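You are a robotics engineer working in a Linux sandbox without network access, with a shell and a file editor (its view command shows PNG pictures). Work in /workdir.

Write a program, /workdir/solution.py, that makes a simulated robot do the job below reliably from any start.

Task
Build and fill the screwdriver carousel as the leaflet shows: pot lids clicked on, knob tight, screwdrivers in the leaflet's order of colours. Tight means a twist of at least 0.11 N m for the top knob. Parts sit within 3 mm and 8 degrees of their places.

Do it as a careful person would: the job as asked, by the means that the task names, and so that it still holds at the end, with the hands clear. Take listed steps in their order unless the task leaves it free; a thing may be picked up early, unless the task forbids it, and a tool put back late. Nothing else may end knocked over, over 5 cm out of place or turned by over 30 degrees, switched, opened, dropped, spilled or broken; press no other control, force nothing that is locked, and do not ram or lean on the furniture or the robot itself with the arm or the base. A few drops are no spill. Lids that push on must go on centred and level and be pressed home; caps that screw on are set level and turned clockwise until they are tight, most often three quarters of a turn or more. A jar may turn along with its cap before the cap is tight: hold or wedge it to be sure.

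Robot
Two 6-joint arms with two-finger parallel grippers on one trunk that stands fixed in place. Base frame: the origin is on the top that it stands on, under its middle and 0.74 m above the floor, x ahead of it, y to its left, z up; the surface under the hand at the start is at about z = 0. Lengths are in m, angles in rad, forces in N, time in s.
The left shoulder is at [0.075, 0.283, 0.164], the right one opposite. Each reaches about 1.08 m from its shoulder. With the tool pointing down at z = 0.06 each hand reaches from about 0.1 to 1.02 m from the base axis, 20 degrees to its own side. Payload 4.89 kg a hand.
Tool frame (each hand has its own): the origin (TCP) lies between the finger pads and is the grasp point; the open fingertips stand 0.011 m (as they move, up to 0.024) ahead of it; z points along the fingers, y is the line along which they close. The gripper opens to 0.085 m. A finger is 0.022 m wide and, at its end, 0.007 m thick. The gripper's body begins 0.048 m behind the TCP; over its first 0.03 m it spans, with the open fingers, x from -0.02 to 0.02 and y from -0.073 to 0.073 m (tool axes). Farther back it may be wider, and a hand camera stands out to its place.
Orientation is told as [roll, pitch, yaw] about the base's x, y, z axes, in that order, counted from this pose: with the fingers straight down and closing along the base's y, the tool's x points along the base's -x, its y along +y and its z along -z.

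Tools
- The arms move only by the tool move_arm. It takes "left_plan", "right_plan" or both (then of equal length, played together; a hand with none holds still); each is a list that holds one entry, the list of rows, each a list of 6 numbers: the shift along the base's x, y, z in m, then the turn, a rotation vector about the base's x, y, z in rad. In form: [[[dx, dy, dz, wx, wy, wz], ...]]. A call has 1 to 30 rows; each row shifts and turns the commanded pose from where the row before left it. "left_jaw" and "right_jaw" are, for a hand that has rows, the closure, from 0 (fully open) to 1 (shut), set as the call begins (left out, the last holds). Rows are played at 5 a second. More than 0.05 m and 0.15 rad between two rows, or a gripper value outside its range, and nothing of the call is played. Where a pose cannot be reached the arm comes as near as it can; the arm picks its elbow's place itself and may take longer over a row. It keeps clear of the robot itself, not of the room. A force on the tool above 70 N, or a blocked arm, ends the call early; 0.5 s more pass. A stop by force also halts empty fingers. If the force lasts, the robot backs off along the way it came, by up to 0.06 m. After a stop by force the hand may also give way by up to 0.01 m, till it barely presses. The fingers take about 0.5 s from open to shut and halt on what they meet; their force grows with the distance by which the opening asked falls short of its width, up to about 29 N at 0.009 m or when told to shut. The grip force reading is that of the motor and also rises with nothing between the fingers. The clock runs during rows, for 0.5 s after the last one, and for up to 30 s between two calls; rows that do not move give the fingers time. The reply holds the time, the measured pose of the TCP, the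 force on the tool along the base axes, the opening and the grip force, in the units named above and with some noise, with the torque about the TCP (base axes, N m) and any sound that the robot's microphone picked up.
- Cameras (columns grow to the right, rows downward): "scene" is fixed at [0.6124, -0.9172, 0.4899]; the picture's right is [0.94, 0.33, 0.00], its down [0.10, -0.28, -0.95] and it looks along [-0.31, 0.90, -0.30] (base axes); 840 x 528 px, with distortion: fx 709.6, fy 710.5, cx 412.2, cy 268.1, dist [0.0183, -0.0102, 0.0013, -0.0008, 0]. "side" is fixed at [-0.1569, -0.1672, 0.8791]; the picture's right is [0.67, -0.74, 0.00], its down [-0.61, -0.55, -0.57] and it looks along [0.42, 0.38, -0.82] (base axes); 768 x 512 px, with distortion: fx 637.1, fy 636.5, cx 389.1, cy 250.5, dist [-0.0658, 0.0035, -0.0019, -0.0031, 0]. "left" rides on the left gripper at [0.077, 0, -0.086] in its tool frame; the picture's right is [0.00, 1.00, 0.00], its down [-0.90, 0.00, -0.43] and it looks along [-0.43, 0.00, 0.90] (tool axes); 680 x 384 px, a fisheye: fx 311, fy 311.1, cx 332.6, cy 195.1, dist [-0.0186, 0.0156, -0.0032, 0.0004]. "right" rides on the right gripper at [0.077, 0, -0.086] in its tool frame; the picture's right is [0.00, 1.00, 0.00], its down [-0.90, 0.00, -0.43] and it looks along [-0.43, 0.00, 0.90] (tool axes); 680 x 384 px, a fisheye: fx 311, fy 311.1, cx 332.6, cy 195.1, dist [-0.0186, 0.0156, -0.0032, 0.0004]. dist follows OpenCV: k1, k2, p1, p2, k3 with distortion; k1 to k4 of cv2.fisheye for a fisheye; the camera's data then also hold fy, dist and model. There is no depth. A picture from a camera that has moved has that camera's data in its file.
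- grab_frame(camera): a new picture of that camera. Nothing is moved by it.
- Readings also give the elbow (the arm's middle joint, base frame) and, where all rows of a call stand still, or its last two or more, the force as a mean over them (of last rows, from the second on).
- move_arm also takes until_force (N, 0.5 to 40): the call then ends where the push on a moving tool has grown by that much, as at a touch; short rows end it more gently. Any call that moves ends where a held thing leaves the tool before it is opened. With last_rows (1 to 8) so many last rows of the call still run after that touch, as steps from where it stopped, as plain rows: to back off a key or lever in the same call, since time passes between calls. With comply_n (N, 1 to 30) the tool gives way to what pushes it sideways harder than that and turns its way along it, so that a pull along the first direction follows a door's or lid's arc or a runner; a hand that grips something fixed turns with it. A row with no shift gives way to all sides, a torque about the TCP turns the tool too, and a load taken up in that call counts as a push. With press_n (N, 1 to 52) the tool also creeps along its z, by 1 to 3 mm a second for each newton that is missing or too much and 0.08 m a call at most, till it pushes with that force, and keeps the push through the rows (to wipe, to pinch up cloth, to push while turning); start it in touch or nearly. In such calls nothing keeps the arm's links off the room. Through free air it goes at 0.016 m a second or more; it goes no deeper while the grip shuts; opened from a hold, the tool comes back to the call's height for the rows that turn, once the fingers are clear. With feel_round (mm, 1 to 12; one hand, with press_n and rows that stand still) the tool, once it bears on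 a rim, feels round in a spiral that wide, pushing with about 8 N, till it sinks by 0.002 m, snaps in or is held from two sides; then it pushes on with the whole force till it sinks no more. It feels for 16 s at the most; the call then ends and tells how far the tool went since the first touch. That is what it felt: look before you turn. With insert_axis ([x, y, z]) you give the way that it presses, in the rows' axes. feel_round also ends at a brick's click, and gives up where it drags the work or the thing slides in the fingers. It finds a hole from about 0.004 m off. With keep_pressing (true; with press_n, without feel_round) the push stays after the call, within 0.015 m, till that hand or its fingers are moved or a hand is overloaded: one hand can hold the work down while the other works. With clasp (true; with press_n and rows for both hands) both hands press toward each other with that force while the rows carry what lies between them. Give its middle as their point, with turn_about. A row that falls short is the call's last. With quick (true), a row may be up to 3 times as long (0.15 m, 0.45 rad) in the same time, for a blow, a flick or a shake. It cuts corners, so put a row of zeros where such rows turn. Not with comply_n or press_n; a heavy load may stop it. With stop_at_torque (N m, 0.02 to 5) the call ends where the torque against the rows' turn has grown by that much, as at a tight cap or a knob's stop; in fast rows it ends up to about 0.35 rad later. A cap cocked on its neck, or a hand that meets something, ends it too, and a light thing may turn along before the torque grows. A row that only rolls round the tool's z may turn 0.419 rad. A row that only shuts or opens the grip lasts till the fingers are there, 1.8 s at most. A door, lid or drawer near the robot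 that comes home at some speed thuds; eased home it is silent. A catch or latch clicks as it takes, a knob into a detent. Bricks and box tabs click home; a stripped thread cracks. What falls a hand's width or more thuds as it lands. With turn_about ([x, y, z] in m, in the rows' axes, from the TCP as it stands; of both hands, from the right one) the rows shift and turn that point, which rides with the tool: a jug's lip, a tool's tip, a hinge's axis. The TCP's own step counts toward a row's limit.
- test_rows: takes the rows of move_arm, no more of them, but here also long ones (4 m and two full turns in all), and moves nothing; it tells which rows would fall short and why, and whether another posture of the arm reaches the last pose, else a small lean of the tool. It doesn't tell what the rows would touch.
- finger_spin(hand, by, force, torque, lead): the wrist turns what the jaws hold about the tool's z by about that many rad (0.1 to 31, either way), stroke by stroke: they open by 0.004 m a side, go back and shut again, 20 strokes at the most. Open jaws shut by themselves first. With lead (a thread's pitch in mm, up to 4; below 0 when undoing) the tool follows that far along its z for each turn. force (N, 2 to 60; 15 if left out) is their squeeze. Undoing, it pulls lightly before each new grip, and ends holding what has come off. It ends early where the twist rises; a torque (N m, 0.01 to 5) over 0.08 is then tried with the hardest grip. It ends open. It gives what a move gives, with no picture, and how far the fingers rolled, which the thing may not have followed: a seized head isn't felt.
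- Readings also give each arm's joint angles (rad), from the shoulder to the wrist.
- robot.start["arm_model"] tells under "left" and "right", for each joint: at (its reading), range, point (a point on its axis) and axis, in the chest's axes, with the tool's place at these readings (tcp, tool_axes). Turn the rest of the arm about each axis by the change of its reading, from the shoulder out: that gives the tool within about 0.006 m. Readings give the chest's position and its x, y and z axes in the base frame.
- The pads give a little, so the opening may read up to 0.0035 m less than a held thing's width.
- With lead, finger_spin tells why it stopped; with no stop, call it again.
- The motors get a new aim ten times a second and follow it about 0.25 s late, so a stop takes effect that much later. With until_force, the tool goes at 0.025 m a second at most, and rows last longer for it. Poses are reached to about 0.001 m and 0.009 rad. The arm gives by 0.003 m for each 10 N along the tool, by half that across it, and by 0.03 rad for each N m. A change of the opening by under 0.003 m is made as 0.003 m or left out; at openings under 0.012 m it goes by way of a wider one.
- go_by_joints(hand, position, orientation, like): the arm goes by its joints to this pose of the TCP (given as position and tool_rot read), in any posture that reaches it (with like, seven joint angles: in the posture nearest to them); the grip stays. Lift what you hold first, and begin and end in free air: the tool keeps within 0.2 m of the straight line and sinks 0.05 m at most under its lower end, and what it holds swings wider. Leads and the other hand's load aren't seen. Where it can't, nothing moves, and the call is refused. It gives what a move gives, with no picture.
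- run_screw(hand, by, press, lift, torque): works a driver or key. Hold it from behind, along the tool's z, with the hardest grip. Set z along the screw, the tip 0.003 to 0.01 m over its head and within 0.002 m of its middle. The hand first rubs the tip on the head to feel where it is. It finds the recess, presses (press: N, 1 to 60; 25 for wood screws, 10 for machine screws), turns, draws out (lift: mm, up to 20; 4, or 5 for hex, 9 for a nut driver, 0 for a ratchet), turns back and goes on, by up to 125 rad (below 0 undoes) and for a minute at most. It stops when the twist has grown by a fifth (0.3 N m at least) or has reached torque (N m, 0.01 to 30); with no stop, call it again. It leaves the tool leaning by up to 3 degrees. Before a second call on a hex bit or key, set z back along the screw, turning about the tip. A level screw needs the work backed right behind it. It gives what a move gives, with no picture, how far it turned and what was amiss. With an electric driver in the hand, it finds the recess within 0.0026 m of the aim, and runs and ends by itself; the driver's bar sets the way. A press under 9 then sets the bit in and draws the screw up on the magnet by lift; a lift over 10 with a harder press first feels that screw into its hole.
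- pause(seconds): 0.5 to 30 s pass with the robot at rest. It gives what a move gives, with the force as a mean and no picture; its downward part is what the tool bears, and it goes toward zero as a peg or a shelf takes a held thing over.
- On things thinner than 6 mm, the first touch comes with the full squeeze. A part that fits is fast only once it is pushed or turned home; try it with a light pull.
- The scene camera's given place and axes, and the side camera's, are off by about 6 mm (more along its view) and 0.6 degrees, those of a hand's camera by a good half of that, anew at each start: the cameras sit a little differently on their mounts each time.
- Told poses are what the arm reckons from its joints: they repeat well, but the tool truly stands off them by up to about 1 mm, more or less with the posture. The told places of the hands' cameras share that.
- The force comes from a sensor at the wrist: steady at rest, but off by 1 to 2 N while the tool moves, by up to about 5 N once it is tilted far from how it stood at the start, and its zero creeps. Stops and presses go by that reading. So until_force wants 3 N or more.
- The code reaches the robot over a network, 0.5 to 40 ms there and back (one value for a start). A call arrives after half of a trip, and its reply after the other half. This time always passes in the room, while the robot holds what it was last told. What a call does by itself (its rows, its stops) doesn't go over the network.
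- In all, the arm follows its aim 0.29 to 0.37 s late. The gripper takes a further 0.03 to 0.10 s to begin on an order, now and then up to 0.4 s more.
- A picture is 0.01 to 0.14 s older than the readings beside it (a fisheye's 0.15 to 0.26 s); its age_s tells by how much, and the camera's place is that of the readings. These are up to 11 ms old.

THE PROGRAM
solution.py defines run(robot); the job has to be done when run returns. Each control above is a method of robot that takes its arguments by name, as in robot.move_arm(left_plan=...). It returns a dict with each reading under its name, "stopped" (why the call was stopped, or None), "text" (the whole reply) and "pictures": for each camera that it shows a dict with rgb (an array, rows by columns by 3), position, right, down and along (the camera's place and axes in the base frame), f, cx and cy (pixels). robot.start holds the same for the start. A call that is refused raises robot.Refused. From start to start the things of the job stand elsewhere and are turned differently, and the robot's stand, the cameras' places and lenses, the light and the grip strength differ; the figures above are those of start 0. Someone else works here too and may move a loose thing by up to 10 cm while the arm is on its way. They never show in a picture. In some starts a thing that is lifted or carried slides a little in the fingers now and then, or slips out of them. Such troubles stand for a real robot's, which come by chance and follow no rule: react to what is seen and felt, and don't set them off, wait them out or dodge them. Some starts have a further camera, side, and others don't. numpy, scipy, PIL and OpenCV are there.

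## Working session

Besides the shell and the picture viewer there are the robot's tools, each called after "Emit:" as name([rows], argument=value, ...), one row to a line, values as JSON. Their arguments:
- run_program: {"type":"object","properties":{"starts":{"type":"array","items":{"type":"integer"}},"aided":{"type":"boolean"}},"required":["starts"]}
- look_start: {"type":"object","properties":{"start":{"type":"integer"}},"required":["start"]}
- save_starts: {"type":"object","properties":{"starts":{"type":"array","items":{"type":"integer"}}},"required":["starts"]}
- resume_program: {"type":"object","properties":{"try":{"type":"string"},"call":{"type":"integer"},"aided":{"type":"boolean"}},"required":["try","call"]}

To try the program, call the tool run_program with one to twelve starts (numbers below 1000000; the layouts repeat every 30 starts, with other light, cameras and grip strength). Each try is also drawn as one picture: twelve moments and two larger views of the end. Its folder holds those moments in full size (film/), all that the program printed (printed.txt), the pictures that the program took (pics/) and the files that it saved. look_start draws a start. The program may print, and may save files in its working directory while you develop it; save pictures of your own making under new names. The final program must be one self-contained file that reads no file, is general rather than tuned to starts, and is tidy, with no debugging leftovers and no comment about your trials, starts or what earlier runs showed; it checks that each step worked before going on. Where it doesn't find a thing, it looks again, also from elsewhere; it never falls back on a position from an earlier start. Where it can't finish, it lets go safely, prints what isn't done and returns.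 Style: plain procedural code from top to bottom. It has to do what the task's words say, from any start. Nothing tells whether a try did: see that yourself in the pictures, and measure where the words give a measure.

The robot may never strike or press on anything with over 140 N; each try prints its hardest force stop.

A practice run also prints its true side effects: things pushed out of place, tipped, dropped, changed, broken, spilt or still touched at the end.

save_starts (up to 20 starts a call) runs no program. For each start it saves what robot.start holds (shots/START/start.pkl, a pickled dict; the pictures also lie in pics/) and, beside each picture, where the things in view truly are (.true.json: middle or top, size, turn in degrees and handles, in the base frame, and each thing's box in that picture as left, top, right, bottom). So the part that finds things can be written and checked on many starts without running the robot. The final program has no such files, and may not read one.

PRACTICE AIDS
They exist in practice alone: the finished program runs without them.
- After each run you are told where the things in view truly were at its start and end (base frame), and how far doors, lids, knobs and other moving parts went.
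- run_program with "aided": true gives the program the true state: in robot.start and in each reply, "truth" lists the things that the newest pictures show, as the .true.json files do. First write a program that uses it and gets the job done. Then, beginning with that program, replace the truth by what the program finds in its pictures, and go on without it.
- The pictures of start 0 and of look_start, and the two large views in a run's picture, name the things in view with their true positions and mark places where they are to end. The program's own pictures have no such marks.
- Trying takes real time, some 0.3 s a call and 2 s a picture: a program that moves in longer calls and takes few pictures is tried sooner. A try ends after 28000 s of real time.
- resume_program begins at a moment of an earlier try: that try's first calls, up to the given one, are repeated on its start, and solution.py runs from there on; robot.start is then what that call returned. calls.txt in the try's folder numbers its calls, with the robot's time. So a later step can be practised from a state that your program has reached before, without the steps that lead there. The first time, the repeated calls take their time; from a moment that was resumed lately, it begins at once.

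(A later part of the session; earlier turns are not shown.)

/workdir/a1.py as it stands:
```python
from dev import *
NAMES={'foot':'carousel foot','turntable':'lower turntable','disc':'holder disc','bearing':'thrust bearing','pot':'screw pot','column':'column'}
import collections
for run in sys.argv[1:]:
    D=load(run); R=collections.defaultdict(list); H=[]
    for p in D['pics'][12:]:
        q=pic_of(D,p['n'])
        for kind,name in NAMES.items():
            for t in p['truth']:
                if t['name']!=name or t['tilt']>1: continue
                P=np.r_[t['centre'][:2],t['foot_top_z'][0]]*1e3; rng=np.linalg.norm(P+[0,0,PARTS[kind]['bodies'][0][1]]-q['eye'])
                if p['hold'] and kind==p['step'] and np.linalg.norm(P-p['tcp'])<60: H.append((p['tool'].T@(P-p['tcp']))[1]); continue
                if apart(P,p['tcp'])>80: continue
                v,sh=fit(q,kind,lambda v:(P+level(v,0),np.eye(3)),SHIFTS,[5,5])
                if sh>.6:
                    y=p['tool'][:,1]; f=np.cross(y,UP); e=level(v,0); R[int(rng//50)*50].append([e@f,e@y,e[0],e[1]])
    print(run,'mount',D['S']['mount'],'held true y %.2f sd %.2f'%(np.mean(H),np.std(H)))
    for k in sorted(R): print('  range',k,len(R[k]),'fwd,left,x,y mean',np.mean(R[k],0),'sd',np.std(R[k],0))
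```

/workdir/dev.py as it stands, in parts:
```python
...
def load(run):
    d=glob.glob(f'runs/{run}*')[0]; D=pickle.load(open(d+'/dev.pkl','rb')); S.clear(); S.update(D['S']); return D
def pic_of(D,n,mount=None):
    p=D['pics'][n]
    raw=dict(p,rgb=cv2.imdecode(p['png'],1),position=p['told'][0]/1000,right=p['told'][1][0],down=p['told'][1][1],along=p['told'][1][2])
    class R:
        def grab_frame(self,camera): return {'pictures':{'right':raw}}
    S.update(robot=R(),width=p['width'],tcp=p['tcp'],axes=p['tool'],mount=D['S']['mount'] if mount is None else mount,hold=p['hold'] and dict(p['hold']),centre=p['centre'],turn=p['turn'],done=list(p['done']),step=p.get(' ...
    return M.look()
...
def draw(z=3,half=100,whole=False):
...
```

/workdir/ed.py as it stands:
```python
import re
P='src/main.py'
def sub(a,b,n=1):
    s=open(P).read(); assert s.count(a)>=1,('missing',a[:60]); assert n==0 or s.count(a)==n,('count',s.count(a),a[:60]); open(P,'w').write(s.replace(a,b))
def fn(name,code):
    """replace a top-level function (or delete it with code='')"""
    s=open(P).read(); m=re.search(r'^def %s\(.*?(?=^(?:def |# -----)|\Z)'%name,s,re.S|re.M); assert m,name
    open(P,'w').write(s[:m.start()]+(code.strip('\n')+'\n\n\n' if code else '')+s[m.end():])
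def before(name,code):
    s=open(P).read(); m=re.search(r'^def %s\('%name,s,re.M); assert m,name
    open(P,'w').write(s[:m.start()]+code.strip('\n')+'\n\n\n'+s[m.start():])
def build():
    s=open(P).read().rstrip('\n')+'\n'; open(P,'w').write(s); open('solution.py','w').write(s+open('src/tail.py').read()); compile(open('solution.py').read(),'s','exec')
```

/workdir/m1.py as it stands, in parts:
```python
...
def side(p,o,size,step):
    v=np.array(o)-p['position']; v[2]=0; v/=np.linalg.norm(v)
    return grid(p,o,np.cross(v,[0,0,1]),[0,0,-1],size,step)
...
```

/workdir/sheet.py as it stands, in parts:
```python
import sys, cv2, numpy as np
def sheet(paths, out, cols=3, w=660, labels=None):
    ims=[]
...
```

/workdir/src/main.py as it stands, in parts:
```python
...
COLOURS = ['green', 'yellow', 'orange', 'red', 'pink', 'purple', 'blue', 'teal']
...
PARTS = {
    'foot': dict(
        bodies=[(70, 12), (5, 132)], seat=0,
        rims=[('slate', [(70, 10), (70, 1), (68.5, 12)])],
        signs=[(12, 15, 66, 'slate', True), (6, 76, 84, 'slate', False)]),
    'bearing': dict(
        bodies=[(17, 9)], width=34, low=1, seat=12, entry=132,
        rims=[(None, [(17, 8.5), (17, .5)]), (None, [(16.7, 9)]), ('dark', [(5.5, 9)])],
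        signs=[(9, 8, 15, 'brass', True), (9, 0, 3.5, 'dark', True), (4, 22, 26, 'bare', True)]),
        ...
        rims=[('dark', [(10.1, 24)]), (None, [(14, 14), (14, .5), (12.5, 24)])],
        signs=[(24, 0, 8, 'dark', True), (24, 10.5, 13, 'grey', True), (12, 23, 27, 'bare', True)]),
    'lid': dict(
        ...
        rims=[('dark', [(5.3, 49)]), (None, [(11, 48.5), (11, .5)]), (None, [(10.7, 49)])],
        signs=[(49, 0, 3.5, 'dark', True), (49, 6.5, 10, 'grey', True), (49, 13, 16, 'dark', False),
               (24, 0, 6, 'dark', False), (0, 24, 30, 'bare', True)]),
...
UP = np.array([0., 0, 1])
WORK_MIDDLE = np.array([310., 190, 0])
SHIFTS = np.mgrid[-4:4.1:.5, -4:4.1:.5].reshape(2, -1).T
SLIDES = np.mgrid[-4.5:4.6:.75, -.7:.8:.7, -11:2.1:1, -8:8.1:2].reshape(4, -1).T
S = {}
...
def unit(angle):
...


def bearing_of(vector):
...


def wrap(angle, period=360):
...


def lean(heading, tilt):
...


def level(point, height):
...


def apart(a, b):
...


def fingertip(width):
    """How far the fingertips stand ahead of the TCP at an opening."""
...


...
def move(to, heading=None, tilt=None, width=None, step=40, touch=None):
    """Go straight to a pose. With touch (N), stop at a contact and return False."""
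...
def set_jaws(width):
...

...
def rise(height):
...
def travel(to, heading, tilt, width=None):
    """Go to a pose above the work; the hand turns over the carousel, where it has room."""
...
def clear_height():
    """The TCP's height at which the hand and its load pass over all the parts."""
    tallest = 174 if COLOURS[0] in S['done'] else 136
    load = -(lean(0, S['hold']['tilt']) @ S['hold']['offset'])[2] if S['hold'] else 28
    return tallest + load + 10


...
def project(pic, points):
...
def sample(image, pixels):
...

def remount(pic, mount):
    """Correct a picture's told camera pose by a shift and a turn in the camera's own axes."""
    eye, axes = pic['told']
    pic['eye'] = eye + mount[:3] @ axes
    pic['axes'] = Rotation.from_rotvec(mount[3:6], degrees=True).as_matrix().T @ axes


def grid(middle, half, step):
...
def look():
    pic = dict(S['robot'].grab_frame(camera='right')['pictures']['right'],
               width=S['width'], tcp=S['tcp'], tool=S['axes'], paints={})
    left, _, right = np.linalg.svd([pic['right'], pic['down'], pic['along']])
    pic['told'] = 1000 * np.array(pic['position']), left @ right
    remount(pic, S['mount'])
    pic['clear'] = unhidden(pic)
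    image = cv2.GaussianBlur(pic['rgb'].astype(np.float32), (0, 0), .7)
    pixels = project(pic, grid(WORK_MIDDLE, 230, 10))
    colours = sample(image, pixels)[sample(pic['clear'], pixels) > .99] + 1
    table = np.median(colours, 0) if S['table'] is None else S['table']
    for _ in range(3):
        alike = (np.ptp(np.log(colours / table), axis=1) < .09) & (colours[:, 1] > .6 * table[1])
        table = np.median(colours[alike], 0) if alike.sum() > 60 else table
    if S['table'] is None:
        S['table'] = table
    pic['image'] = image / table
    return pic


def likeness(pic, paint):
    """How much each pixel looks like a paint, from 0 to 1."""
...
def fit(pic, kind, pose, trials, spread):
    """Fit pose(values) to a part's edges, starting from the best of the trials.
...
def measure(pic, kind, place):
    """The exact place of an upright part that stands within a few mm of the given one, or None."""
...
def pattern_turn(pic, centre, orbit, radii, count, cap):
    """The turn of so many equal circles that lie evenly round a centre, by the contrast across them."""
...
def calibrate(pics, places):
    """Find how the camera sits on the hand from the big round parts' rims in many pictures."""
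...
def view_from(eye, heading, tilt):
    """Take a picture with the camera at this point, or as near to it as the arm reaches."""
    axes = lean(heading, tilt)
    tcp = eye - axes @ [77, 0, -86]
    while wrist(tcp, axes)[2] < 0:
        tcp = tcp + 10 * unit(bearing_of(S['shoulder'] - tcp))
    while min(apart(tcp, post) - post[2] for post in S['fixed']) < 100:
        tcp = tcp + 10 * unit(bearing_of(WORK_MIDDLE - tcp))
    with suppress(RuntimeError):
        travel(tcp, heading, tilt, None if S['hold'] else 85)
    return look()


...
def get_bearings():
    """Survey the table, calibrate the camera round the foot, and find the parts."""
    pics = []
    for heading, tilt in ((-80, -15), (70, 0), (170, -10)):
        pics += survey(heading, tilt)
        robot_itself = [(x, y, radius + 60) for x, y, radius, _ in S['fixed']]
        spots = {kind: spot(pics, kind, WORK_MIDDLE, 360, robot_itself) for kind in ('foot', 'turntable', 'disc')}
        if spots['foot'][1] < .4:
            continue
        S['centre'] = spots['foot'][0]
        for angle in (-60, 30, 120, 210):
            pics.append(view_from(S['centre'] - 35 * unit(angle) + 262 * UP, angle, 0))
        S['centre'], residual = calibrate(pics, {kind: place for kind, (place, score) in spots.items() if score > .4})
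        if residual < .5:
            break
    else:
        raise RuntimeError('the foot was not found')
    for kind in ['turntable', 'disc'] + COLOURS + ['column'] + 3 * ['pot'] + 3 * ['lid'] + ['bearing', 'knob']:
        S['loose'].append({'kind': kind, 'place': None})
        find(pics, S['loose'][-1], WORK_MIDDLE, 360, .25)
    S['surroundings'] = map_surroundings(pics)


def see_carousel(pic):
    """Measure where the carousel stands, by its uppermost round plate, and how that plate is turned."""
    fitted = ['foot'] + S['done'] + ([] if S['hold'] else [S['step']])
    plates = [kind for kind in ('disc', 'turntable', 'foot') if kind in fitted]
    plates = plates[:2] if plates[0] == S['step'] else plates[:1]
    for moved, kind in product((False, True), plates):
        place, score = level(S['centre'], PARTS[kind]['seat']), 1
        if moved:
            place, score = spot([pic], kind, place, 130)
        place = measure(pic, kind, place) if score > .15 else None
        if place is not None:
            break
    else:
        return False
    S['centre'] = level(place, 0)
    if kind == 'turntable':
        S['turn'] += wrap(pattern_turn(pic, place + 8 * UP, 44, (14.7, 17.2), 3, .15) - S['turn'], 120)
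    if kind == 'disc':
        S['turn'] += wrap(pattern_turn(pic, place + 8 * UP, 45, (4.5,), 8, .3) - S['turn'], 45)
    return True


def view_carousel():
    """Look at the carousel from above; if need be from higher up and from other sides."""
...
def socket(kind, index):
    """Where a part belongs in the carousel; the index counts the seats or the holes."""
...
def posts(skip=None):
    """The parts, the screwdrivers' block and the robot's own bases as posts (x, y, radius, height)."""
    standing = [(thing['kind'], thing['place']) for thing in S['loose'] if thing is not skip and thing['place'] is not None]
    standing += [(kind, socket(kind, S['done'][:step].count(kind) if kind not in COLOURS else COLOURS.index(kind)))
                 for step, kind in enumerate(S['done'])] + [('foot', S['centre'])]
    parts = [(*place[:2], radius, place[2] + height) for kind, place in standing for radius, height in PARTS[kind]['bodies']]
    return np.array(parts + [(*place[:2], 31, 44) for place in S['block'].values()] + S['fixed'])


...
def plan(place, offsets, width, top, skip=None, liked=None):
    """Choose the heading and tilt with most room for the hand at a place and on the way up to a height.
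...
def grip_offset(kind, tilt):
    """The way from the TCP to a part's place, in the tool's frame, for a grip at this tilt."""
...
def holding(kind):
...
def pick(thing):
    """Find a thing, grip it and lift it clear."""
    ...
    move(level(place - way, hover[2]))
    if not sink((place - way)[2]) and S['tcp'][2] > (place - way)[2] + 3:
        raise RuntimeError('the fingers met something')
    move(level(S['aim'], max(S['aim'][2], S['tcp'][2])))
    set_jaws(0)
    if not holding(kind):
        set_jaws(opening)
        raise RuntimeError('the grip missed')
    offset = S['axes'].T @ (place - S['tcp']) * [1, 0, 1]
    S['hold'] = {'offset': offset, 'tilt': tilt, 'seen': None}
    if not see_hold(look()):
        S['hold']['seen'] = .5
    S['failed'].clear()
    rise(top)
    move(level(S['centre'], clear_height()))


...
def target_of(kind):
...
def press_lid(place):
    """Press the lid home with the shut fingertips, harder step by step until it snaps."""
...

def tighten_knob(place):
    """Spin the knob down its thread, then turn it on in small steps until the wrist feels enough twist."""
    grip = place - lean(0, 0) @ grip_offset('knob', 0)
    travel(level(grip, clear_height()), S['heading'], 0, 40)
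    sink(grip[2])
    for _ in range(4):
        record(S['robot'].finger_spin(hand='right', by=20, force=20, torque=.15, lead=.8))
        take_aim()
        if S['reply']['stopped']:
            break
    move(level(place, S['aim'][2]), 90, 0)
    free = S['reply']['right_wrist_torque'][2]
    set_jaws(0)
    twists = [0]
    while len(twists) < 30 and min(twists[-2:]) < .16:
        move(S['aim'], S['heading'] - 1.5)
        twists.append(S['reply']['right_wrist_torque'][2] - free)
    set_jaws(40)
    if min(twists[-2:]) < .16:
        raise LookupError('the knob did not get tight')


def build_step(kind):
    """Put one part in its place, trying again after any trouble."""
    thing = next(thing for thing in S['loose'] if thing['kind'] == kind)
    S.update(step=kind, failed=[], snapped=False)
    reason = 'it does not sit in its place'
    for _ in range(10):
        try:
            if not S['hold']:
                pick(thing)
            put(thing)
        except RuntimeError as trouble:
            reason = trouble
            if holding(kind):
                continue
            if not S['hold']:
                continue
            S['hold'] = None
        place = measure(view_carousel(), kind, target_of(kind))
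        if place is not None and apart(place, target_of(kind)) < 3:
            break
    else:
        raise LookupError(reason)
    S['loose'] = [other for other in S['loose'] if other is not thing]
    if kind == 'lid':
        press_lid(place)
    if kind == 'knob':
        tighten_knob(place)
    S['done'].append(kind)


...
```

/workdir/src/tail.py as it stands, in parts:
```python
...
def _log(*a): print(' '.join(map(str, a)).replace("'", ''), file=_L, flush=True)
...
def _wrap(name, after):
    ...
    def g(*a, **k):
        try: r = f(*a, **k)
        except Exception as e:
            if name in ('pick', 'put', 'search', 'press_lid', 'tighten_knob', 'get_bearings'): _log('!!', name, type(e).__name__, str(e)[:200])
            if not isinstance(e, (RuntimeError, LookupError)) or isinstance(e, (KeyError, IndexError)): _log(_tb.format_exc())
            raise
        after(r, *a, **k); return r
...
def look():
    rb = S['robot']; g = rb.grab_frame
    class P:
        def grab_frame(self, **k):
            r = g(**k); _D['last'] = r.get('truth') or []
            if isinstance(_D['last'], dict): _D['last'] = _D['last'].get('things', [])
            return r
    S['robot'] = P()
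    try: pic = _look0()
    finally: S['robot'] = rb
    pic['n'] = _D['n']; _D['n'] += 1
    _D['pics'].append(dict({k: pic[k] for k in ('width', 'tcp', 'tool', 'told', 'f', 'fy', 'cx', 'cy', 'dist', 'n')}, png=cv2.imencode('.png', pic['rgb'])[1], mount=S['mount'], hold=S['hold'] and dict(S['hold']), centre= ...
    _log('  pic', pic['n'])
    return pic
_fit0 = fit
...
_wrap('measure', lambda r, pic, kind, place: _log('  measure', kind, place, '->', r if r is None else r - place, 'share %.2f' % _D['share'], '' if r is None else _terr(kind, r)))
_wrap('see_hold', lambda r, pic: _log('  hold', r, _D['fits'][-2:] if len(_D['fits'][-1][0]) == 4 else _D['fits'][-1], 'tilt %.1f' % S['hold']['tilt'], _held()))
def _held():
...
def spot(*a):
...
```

```bash
cd /workdir && cat > e1.py <<'E'
from ed import *
fn('remount','''
def remount(pic, mount):
    """Reckon a picture's camera pose from the tool's, with a correcting shift and turn of the mount."""
    eye, axes = S['camera']
    pic['eye'] = pic['tcp'] + pic['tool'] @ (eye + mount[:3])
    pic['axes'] = Rotation.from_rotvec(mount[3:6], degrees=True).as_matrix() @ axes @ pic['tool'].T
''')
sub("""    left, _, right = np.linalg.svd([pic['right'], pic['down'], pic['along']])
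    pic['told'] = 1000 * np.array(pic['position']), left @ right
""","")
before('get_bearings','''
def camera_on_hand(pic):
    """The told place and axes of a picture's camera in the tool's frame."""
    left, _, right = np.linalg.svd([pic['right'], pic['down'], pic['along']])
    return (1000 * np.array(pic['position']) - S['tcp']) @ S['axes'], left @ right @ S['axes']
''')
sub("""    pics = []
    for heading, tilt in ((-80""","""    S['camera'] = camera_on_hand(S['robot'].start['pictures']['right'])
    pics = []
    for heading, tilt in ((-80""")
sub("tcp = eye - axes @ [77, 0, -86]","tcp = eye - axes @ S['camera'][0]")
build()
s=open('src/tail.py').read().replace("'tool', 'told', 'f'","'tool', 'f'"); open('src/tail.py','w').write(s); build()
s=open('dev.py').read()
s=s.replace("""S.update(D['S']); return D""","""S.update(D['S'])
    if 'camera' not in S:
        P=D['pics']; S['camera']=D['S']['camera']=(np.array([76.8,0,-86.15]),Rotation.from_matrix([p['told'][1]@p['tool'] for p in P]).mean().as_matrix())
        D['S']['mount']=np.zeros(6); qs=[pic_of(D,n) for n in range(12)]
        calibrate(qs,{k:spot(qs,k,WORK_MIDDLE,360)[0] for k in ('foot','turntable','disc')}); D['S']['mount']=S['mount']
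    return D""").replace(""",position=p['told'][0]/1000,right=p['told'][1][0],down=p['told'][1][1],along=p['told'][1][2])""",")")
open('dev.py','w').write(s)
E
python3 e1.py; python3 a1.py 016_start0 016_start1 016_start2; python3 -c "
import pickle,numpy as np
from scipy.spatial.transform import Rotation as R
for i in range(3):
    s=pickle.load(open(f'shots/{i}/start.pkl','rb')); p=s['pictures']['right']; A=R.from_euler('xyz',s['right_tool_rot']).as_matrix()@np.diag([-1,1,-1]); print(1000*(np.array(p['position'])-s['right_position'])@A, p.keys() if i==0 else '')"
```

```text
016_start0 mount [-3.6   0.19  3.78 -0.02 -0.11  0.18] held true y 0.02 sd 0.29
  range 100 6 fwd,left,x,y mean [ 0.13  0.09 -0.14 -0.03] sd [0.35 0.34 0.19 0.46]
  range 150 8 fwd,left,x,y mean [ 0.16  0.07  0.31 -0.01] sd [0.52 0.35 0.43 0.37]
  range 200 40 fwd,left,x,y mean [-0.04 -0.    0.34 -0.01] sd [0.49 0.39 0.38 0.36]
  range 300 3 fwd,left,x,y mean [-0.01 -0.54 -0.14  0.13] sd [0.21 0.19 0.36 0.45]
  range 350 2 fwd,left,x,y mean [ 0.57 -0.22  0.4   0.46] sd [0.04 0.32 0.28 0.15]
016_start1 mount [-6.23 -2.5   5.39  0.12 -0.51  0.11] held true y -0.04 sd 0.31
  range 100 6 fwd,left,x,y mean [-0.28  0.14 -0.3  -0.03] sd [0.21 0.29 0.24 0.26]
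  range 150 9 fwd,left,x,y mean [-0.14  0.42 -0.48 -0.02] sd [0.43 0.31 0.36 0.35]
  range 200 44 fwd,left,x,y mean [-0.15 -0.03 -0.2  -0.05] sd [0.48 0.31 0.35 0.42]
  range 250 1 fwd,left,x,y mean [0.04 0.36 0.36 0.02] sd [0. 0. 0. 0.]
  range 300 2 fwd,left,x,y mean [ 0.07 -0.42 -0.4  -0.14] sd [0.06 0.59 0.58 0.15]
016_start2 mount [-1.13  3.03  1.45  0.01  0.11  0.08] held true y 0.15 sd 0.32
  range 100 3 fwd,left,x,y mean [-0.99  0.11  0.35 -1.16] sd [0.93 0.5  0.52 0.6 ]
  range 150 13 fwd,left,x,y mean [-0.27 -0.09  0.04 -0.41] sd [0.42 0.42 0.23 0.46]
  range 200 40 fwd,left,x,y mean [-0.27 -0.03  0.08 -0.4 ] sd [0.47 0.44 0.34 0.45]
  range 250 4 fwd,left,x,y mean [ 0.1  -0.37  0.38 -0.5 ] sd [0.56 0.3  0.11 0.37]
  range 300 3 fwd,left,x,y mean [ 0.44  0.31  0.38 -0.38] sd [0.72 0.09 0.07 0.72]
  range 350 3 fwd,left,x,y mean [ 0.92 -0.24 -0.08 -0.94] sd [0.29 0.1  0.07 0.3 ]
[ 77.52704472   0.17311034 -86.55505399] dict_keys(['position', 'right', 'down', 'along', 'f', 'cx', 'cy', 'fy', 'dist', 'model', 'age_s', 'rgb'])
[ 77.          -1.08689949 -86.89895655] 
[ 77.3  -0.6 -87.1] 
```

```bash
cd /workdir && cat > t3.py <<'E'
from dev import *
NAMES={'turntable':'lower turntable','disc':'holder disc','bearing':'thrust bearing','pot':'screw pot','column':'column'}
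T=np.mgrid[-5:5.1:.5,-.7:.8:.7,-12:2.1:1].reshape(3,-1).T
exec(open('rims.py').read())
out=[];ims=[];L=[]
for run in ('016_start0','016_start1','016_start2'):
    D=load(run); ref=None
    for p in D['pics'][12:]:
        if not p['hold'] or p['width']<10 or p['step'] not in sys.argv[1:]: continue
        kind=p['step']
        if p['hold']['seen'] is None:
            ref=dict(p['hold']); b=None; q0=pic_of(D,p['n']-1)
            P=[t['place'] for t in p['loose'] if t['kind']==kind][0]; P=measure(q0,kind,P)
            ref['offset']=p['tool'].T@(P-p['tcp'])*[1,0,1]; out.append([kind[:6],'t%d'%ref['tilt']])
        q=pic_of(D,p['n'])
        if PARTS[kind]['bodies'][0][0]<50: q['clear']=np.ones_like(q['clear'])
        up=lean(0,ref['tilt']).T
        pose=lambda v:(q['tcp']+q['tool']@(ref['offset']+up@v),q['tool']@up)
        v,sh=fit(q,kind,pose,T,[2,1,4]); ims.append(draw(3,55)); L.append('%d %.1f %.1f %.1f'%(p['n'],*v))
        out[-1].append('| %4.1f,%4.1f (%.0f)'%(v[0],v[2],100*sh))
for o in sorted(out,key=lambda o:o[0]): print(*o)
sheet(ims[:24],'v/a.png',8,190,L)
E
echo > rims.py; python3 t3.py bearing turntable pot lid column disc knob
```

```text
bearin t28 |  0.4, 0.3 (67) |  0.5, 0.2 (66) | -3.8, 2.7 (52) |  1.3,-1.1 (51)
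bearin t28 |  0.5, 0.3 (56) |  0.8, 0.0 (55) |  0.6, 0.3 (54) |  0.4, 0.4 (53)
bearin t28 |  1.0,-0.0 (62) |  1.3,-0.3 (50)
column t0 | -0.4, 1.3 (48)
column t20 |  1.6,-0.7 (33) | -0.6, 0.5 (51)
column t0 |  0.0,-0.2 (51) |  1.2,-1.6 (65)
disc t10 |  0.1,-0.1 (61) | -0.7,-0.1 (54)
knob t30 | -3.2, 1.8 (71) | -1.8, 0.9 (79)
lid t10 | -0.3, 0.2 (78) | -0.5, 0.5 (64) | -0.3, 0.0 (79)
lid t0 | -1.0, 1.0 (69) | -0.3, 0.3 (66) | -0.8, 1.1 (72)
lid t0 | -0.7, 0.7 (66) | -0.2,-0.5 (80) | -0.4, 0.1 (73)
lid t0 | -0.3, 0.8 (69) |  0.1, 0.1 (80) | -0.4, 0.9 (69)
lid t10 | -0.6, 0.6 (74) |  0.4,-0.3 (74) | -0.0, 0.2 (70)
lid t30 | -0.0, 0.3 (71) |  0.7,-0.1 (72) | -0.3, 0.4 (79)
lid t0 |  0.9,-1.1 (74) |  1.0,-1.5 (81) |  0.6,-0.7 (77)
lid t0 | -0.3, 0.6 (69) |  0.0, 0.0 (78) |  0.1,-0.1 (76)
lid t0 |  0.0, 0.1 (74) | -3.3, 0.1 (69) | -3.7, 0.8 (69)
pot t20 |  1.1,-0.4 (65) |  1.0,-0.4 (96) |  0.9,-0.4 (90)
pot t30 |  0.7,-0.2 (83) |  1.8,-0.6 (78) |  1.0,-0.3 (85)
pot t0 |  0.6,-0.2 (69) |  0.7,-0.4 (69) |  0.4, 0.2 (77)
pot t10 |  1.4,-1.6 (53) |  0.6,-0.6 (67) |  0.3,-0.3 (77)
pot t0 |  0.5,-0.8 (65) | -0.2, 0.1 (62) |  0.1,-0.1 (81)
pot t10 |  0.1,-0.0 (79) |  1.0,-0.9 (71) |  0.8,-0.9 (68)
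pot t0 |  1.0,-1.0 (63) |  0.7,-0.6 (63) |  0.7,-0.6 (76)
pot t0 |  0.2,-0.8 (76) |  0.4,-0.9 (65) |  0.2,-0.7 (74)
pot t20 |  4.7,-3.7 (54) |  1.9,-1.6 (50) |  1.4,-1.2 (58)
turnta t28 |  0.4,-0.3 (89) | -0.2,-0.4 (92)
turnta t28 |  0.7,-0.2 (74)
turnta t28 |  0.5,-0.2 (89) |  0.5,-0.2 (82)
turnta t28 |  0.5,-0.6 (87) |  0.4,-0.6 (84)
```

```bash
cd /workdir && cat > e1.py <<'E'
from ed import *
sub("SLIDES = np.mgrid[-4.5:4.6:.75, -.7:.8:.7, -11:2.1:1, -8:8.1:2].reshape(4, -1).T","SLIDES = np.mgrid[-5:5.1:.5, -.7:.8:.7, -12:2.1:1].reshape(3, -1).T")
sub("('dark', [(5.5, 9)])","('dark', [(5.8, 9)])")
sub("signs=[(24, 0, 8, 'dark', True), (24, 10.5, 13, 'grey', True),","signs=[(24, 10.5, 13, 'grey', True), (24, 0, 8, 'dark', True),")
sub("signs=[(49, 0, 3.5, 'dark', True), (49, 6.5, 10, 'grey', True),","signs=[(49, 6.5, 10, 'grey', True), (49, 0, 3.5, 'dark', True),")
sub("return tallest + load + 10","return tallest + load + 14")
fn('painted','''
def presence(pic, kind, place):
    """How much of a part's first sign shows at a place, from 0 to 1."""
    height, inner, outer, paint, _ = PARTS[kind]['signs'][0]
    ring = np.linspace(inner, outer, 4)[:, None, None] * unit(np.arange(0, 360, 15))
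    pixels = project(pic, place + height * UP + ring)
    clear = sample(pic['clear'], pixels)
    return (clear * sample(likeness(pic, paint), pixels)).mean() / max(clear.mean(), .3)
''')
sub("""    if kind == 'turntable':
        S['turn'] += wrap(pattern_turn(pic, place + 8 * UP, 44, (14.7, 17.2), 3, .15) - S['turn'], 120)
    if kind == 'disc':
        S['turn'] += wrap(pattern_turn(pic, place + 8 * UP, 45, (4.5,), 8, .3) - S['turn'], 45)
    return True
""","""    if kind == 'turntable':
        S['turn'] += wrap(pattern_turn(pic, place + 8 * UP, 44, (14.7, 17.2), 3, .15) - S['turn'], 120)
        count_round(pic, ['lid'] if 'lid' in S['done'] else ['pot'], 3)
    if kind == 'disc':
        S['turn'] += wrap(pattern_turn(pic, place + 8 * UP, 45, (4.5,), 8, .3) - S['turn'], 45)
        count_round(pic, COLOURS, 8)
    return True
""")
before('see_carousel','''
def count_round(pic, kinds, count):
    """Keep the numbering of a plate's seats in step with the parts in them, however far the plate has spun."""
    scores = [sum(presence(pic, kind, socket(kind, index + shift)) for kind, index in fitted() if kind in kinds)
              + .5 * (shift == 0) for shift in range(count)]
    S['turn'] += 360 / count * np.argmax(scores)
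''')
sub("""    fitted = ['foot'] + S['done'] + ([] if S['hold'] else [S['step']])
    plates = [kind for kind in ('disc', 'turntable', 'foot') if kind in fitted]
""","""    there = ['foot'] + S['done'] + ([] if S['hold'] else [S['step']])
    plates = [kind for kind in ('disc', 'turntable', 'foot') if kind in there]
""")
before('posts','''
def fitted():
    """The parts in the carousel, each with the number of its seat."""
    return [(kind, COLOURS.index(kind) if kind in COLOURS else S['done'][:step].count(kind))
            for step, kind in enumerate(S['done'])]
''')
sub("""    standing += [(kind, socket(kind, S['done'][:step].count(kind) if kind not in COLOURS else COLOURS.index(kind)))
                 for step, kind in enumerate(S['done'])] + [('foot', S['centre'])]
""","""    standing += [(kind, socket(kind, index)) for kind, index in fitted()] + [('foot', S['centre'])]
""")
sub("""    offset = S['axes'].T @ (place - S['tcp']) * [1, 0, 1]
    S['hold'] = {'offset': offset, 'tilt': tilt, 'seen': None}
    if not see_hold(look()):
        S['hold']['seen'] = .5
    S['failed'].clear()
    rise(top)
    move(level(S['centre'], clear_height()))
""","""    S['hold'] = {'offset': S['axes'].T @ (place - S['tcp']) * [1, 0, 1], 'tilt': tilt}
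    S['failed'].clear()
    rise(top)
    move(level(S['centre'] + 80 * unit(bearing_of(place - S['centre'])), clear_height()))
""")
fn('see_hold','''
def sight_line():
    """The direction from the camera to the held part's grip, in the hand's level frame (forward, left, up)."""
    middle = (PARTS[S['step']]['low'] + 6) * UP
    line = lean(0, S['hold']['tilt']) @ (S['hold']['offset'] - S['camera'][0]) + middle
    return line / np.linalg.norm(line)


def see_hold(pic):
    """Follow a part that slides in the fingers; its shift along the line of sight shows poorly and counts little."""
    hold, upright = S['hold'], lean(0, S['hold']['tilt']).T
    if S['step'] not in ('turntable', 'disc'):
        pic = dict(pic, clear=np.ones_like(pic['clear']))

    def pose(shift):
        return pic['tcp'] + pic['tool'] @ (hold['offset'] + upright @ shift), pic['tool'] @ upright

    shift, share = fit(pic, S['step'], pose, SLIDES, [2, 1, 4])
    sight = sight_line()
    shift = (shift - sight * np.clip(shift[2] / sight[2], -3.5, 3.5)) * [1, 0, 1]
    if share > .35 and np.linalg.norm(shift) > .9:
        hold['offset'] = hold['offset'] + upright @ shift
''')
fn('put','''
def held_place():
    return S['tcp'] + S['axes'] @ S['hold']['offset']


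def tcp_for(place):
    return place - lean(S['heading'], S['hold']['tilt']) @ S['hold']['offset']


def feel_into(target, kind):
    """Lower the held part into its seat; where it meets the rim, lift it and try a little to one side."""
    part, hold = PARTS[kind], S['hold']
    play = 3 if kind in COLOURS else 1.3
    nudges = [play * size * unit(S['heading'] + angle) for size, angle in
              ((0, 0), (1, 0), (1, 180), (1, 90), (1, 270), (2, 0), (2, 180), (3, 0), (3, 180))]
    for _ in range(12):
        move(level(tcp_for(target + nudges[0]), S['aim'][2]))
        sink(tcp_for(target - 4 * UP)[2])
        if held_place()[2] < part['seat'] - 3:
            break
        if held_place()[2] < max(part['seat'] + 1.7, min(part['seat'] + 12, part['entry'] - 15)):
            return
        offset = hold['offset']
        see_hold(look())
        sunk = held_place()[2] - part['entry']
        if 1.2 < sunk < 15:
            sight = sight_line()
            hold['offset'] = hold['offset'] - lean(0, hold['tilt']).T @ sight * sunk / sight[2]
        if np.linalg.norm(hold['offset'] - offset) < 1:
            nudges.append(nudges.pop(0))
        rise(max(tcp_for(level(target, part['entry'] + 4))[2], S['tcp'][2] + 3))
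    raise RuntimeError('it did not go into its seat')


def put(thing):
    """Carry the held part to the carousel, feel it into its seat and let go."""
    kind, part, hold = thing['kind'], PARTS[thing['kind']], S['hold']
    opening = part['width'] + 9
    if kind == COLOURS[0]:
        S['turn'] = 135 + wrap(S['turn'] - 135, 45)
    inward = bearing_of(S['centre'] - target_of(kind)) if kind in ['pot', 'lid'] + COLOURS else None
    heading, tilt = plan(target_of(kind), {hold['tilt']: hold['offset']}, opening, clear_height(), thing, inward)
    travel(level(S['centre'], clear_height()), heading, tilt)
    see_hold(view_carousel())
    travel(level(target_of(kind) - lean(heading, tilt) @ hold['offset'], clear_height()), heading, tilt)
    target = target_of(kind)
    if inward is not None:
        sink(tcp_for(level(target, part['entry'] + (25 if kind in COLOURS else 45)))[2])
        pic = look()
        see_hold(pic)
        see_carousel(pic)
        target = target_of(kind)
        if kind == 'lid':
            pot = measure(pic, 'pot', level(target, PARTS['pot']['seat']))
            if pot is None:
                raise RuntimeError('the pot was not seen')
            target = level(pot, part['seat'])
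    feel_into(target, kind)
    move(level(S['aim'], S['tcp'][2]))
    set_jaws(opening)
    S['hold'] = None


def in_place(thing):
    """Look whether a part sits in its seat; if it stands just beside it, note that place."""
    kind = thing['kind']
    pic = view_carousel()
    if kind not in ('pot', 'lid'):
        return presence(pic, kind, target_of(kind)) > .6
    place = measure(pic, kind, target_of(kind))
    if place is None:
        return presence(pic, kind, target_of(kind)) > .8
    thing['place'] = place
    return apart(place, target_of(kind)) < 2.2
''')
fn('build_step','''
def build_step(kind):
    """Put one part in its place, trying again after any trouble."""
    thing = next(thing for thing in S['loose'] if thing['kind'] == kind)
    S.update(step=kind, failed=[], snapped=False)
    reason = 'it does not sit in its place'
    for _ in range(10):
        try:
            if not S['hold']:
                pick(thing)
            put(thing)
            if in_place(thing) or kind not in ('pot', 'lid'):
                break
        except RuntimeError as trouble:
            reason = trouble
            if S['hold'] and not holding(kind):
                S['hold'] = None
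                if in_place(thing):
                    break
    else:
        raise LookupError(reason)
    S['loose'] = [other for other in S['loose'] if other is not thing]
    if kind == 'lid':
        press_lid(target_of(kind))
    if kind == 'knob':
        tighten_knob(target_of(kind))
    S['done'].append(kind)
''')
s=open('src/tail.py').read()
s=s.replace("""_log('  hold', r, _D['fits'][-2:] if len(_D['fits'][-1][0]) == 4 else _D['fits'][-1], 'tilt %.1f' % S['hold']['tilt'], _held()))""","""_log('  hold', _D['fits'][-1], lean(0, S['hold']['tilt']) @ S['hold']['offset'], _held()))
_wrap('in_place', lambda r, thing: _log('  in_place', r, '%.2f' % _D['presence']))
_pres0 = presence
def presence(*a):
    _D['presence'] = r = _pres0(*a); return r
_sink0 = sink
def sink(h):
    r = _sink0(h)
    if S['hold'] and not r: _log('  touch %.1f' % held_place()[2], 'F', S['force'], _held())
    return r
_D['presence'] = -1""")
s=s.replace("    _log('  pic', pic['n'])\n","    _log('  pic', pic['n'])\n")
open('src/tail.py','w').write(s)
build()
E
python3 e1.py; grep -n "painted\|'seen'" solution.py; python3 -m pyflakes src/main.py 2>/dev/null | head
```

```text
(no output)
```

```bash
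cd /workdir && cat > e1.py <<'E'
from ed import *
fn('build_step','''
def bring(thing):
    """Take a part to its seat; tell whether it is there."""
    try:
        if not S['hold']:
            pick(thing)
        put(thing)
    except RuntimeError:
        if not S['hold'] or holding(thing['kind']):
            raise
        S['hold'] = None
        return in_place(thing)
    return in_place(thing) or thing['kind'] not in ('pot', 'lid')


def build_step(kind):
    """Fit one part, trying again after any trouble."""
    thing = next(thing for thing in S['loose'] if thing['kind'] == kind)
    S.update(step=kind, failed=[], snapped=False)
    reason = 'it does not sit in its place'
    for _ in range(12):
        try:
            if bring(thing):
                if kind == 'lid':
                    press_lid(thing)
                if kind == 'knob':
                    tighten_knob()
                break
        except RuntimeError as trouble:
            reason = trouble
    else:
        raise LookupError(reason)
    S['loose'] = [other for other in S['loose'] if other is not thing]
    S['done'].append(kind)
''')
fn('press_lid','''
def press_lid(thing):
    """Press the lid home with the shut fingertips, harder step by step until it snaps."""
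    place, top = target_of('lid'), 9 + fingertip(0)
    heading, _ = plan(place, {0: top * UP}, 0, clear_height(), thing, S['heading'])
    travel(level(place, clear_height()), heading, 0, 0)
    sink(place[2] + top - 5)
    if S['tcp'][2] > place[2] + top + 2:
        raise RuntimeError('the lid sits on the rim')
    while not S['snapped'] and S['force'][2] < 50 and S['aim'][2] > place[2] + top - 30:
        move(S['aim'] - 2 * UP)
    move(level(S['aim'], place[2] + top + 10), step=5)
    if not S['snapped']:
        raise LookupError('the lid did not click')
''')
sub('''def tighten_knob(place):''','''def tighten_knob():''')
sub('''    grip = place - lean(0, 0) @ grip_offset('knob', 0)''','''    place = target_of('knob')
    grip = place - lean(0, 0) @ grip_offset('knob', 0)''')
build()
E
python3 e1.py; grep -h -A3 "jaws 0 ->0\|h.*w0\.[0-9] TOUCH" runs/016_start[012]/log.txt | grep -E "w0\.[0-9]" | grep -v TOUCH | awk '$0~/mv/' | cut -c1-130 | head -14
```

```text
   mv c290 t470 [302.8  74.3  76.8] h115/0 d [0.6 0.6 1.2] F [-0.5 -0.7  4.5] Tz 0.02 w0.0  
   mv c291 t472 [302.8  74.3  74.8] h115/0 d [1.1 0.6 3.1] F [-0.8 -1.2  7.1] Tz 0.02 w0.0  
   mv c292 t473 [302.8  74.3  72.8] h115/0 d [1.  0.7 4.8] F [-0.1 -1.8 11.5] Tz 0.03 w0.0  
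   mv c346 t572 [306.7 149.   77.1] h-100/0 d [0.6 0.5 1.2] F [-0.5 -0.8  4.2] Tz 0.02 w0.0  
   mv c347 t573 [306.7 149.   75.1] h-100/0 d [0.8 1.  2.9] F [-0.6 -1.1  6.8] Tz 0.02 w0.0  
   mv c348 t574 [306.7 149.   73.1] h-100/0 d [0.9 0.6 4.6] F [-0.3 -0.1 10.7] Tz 0.02 w0.0  
   mv c384 t638 [241.2 113.8  77. ] h0/0 d [0.1 0.8 1.1] F [-0.8 -0.5  4.1] Tz 0.03 w0.0  
   mv c385 t639 [241.2 113.8  75. ] h0/0 d [-0.   0.9  3. ] F [-1.1 -0.9  6.6] Tz 0.03 w0.0  
   mv c386 t641 [241.2 113.8  73. ] h0/0 d [0.2 0.8 4.6] F [-2.3 -0.7 11.1] Tz 0.02 w0.0  
   mv c231 t412 [318.7  72.6  76.6] h140/0 d [0.5 0.  1.2] F [-0.6 -1.2  3.8] Tz 0.0 w0.0  
   mv c232 t413 [318.7  72.6  74.6] h140/0 d [0.9 0.2 2.8] F [-0.8 -1.6  6.5] Tz 0.01 w0.0  
   mv c233 t415 [318.7  72.6  72.6] h140/0 d [1.1 0.  4.3] F [-0.8 -1.2 10.7] Tz 0.0 w0.0  
   mv c271 t481 [291.1 141.6  76.8] h-100/0 d [0.5 0.9 1.2] F [-0.5 -1.4  3.2] Tz 0.0 w0.0  
   mv c272 t482 [291.1 141.6  74.8] h-100/0 d [0.4 0.9 2.9] F [-0.7 -1.3  6.1] Tz 0.0 w0.0  
```

```bash
cd /workdir && python3 - <<'E'
from ed import *
sub("place[2] + top + 2:","place[2] + top + 1.3:")
build()
E
```

```text
(no output)
```

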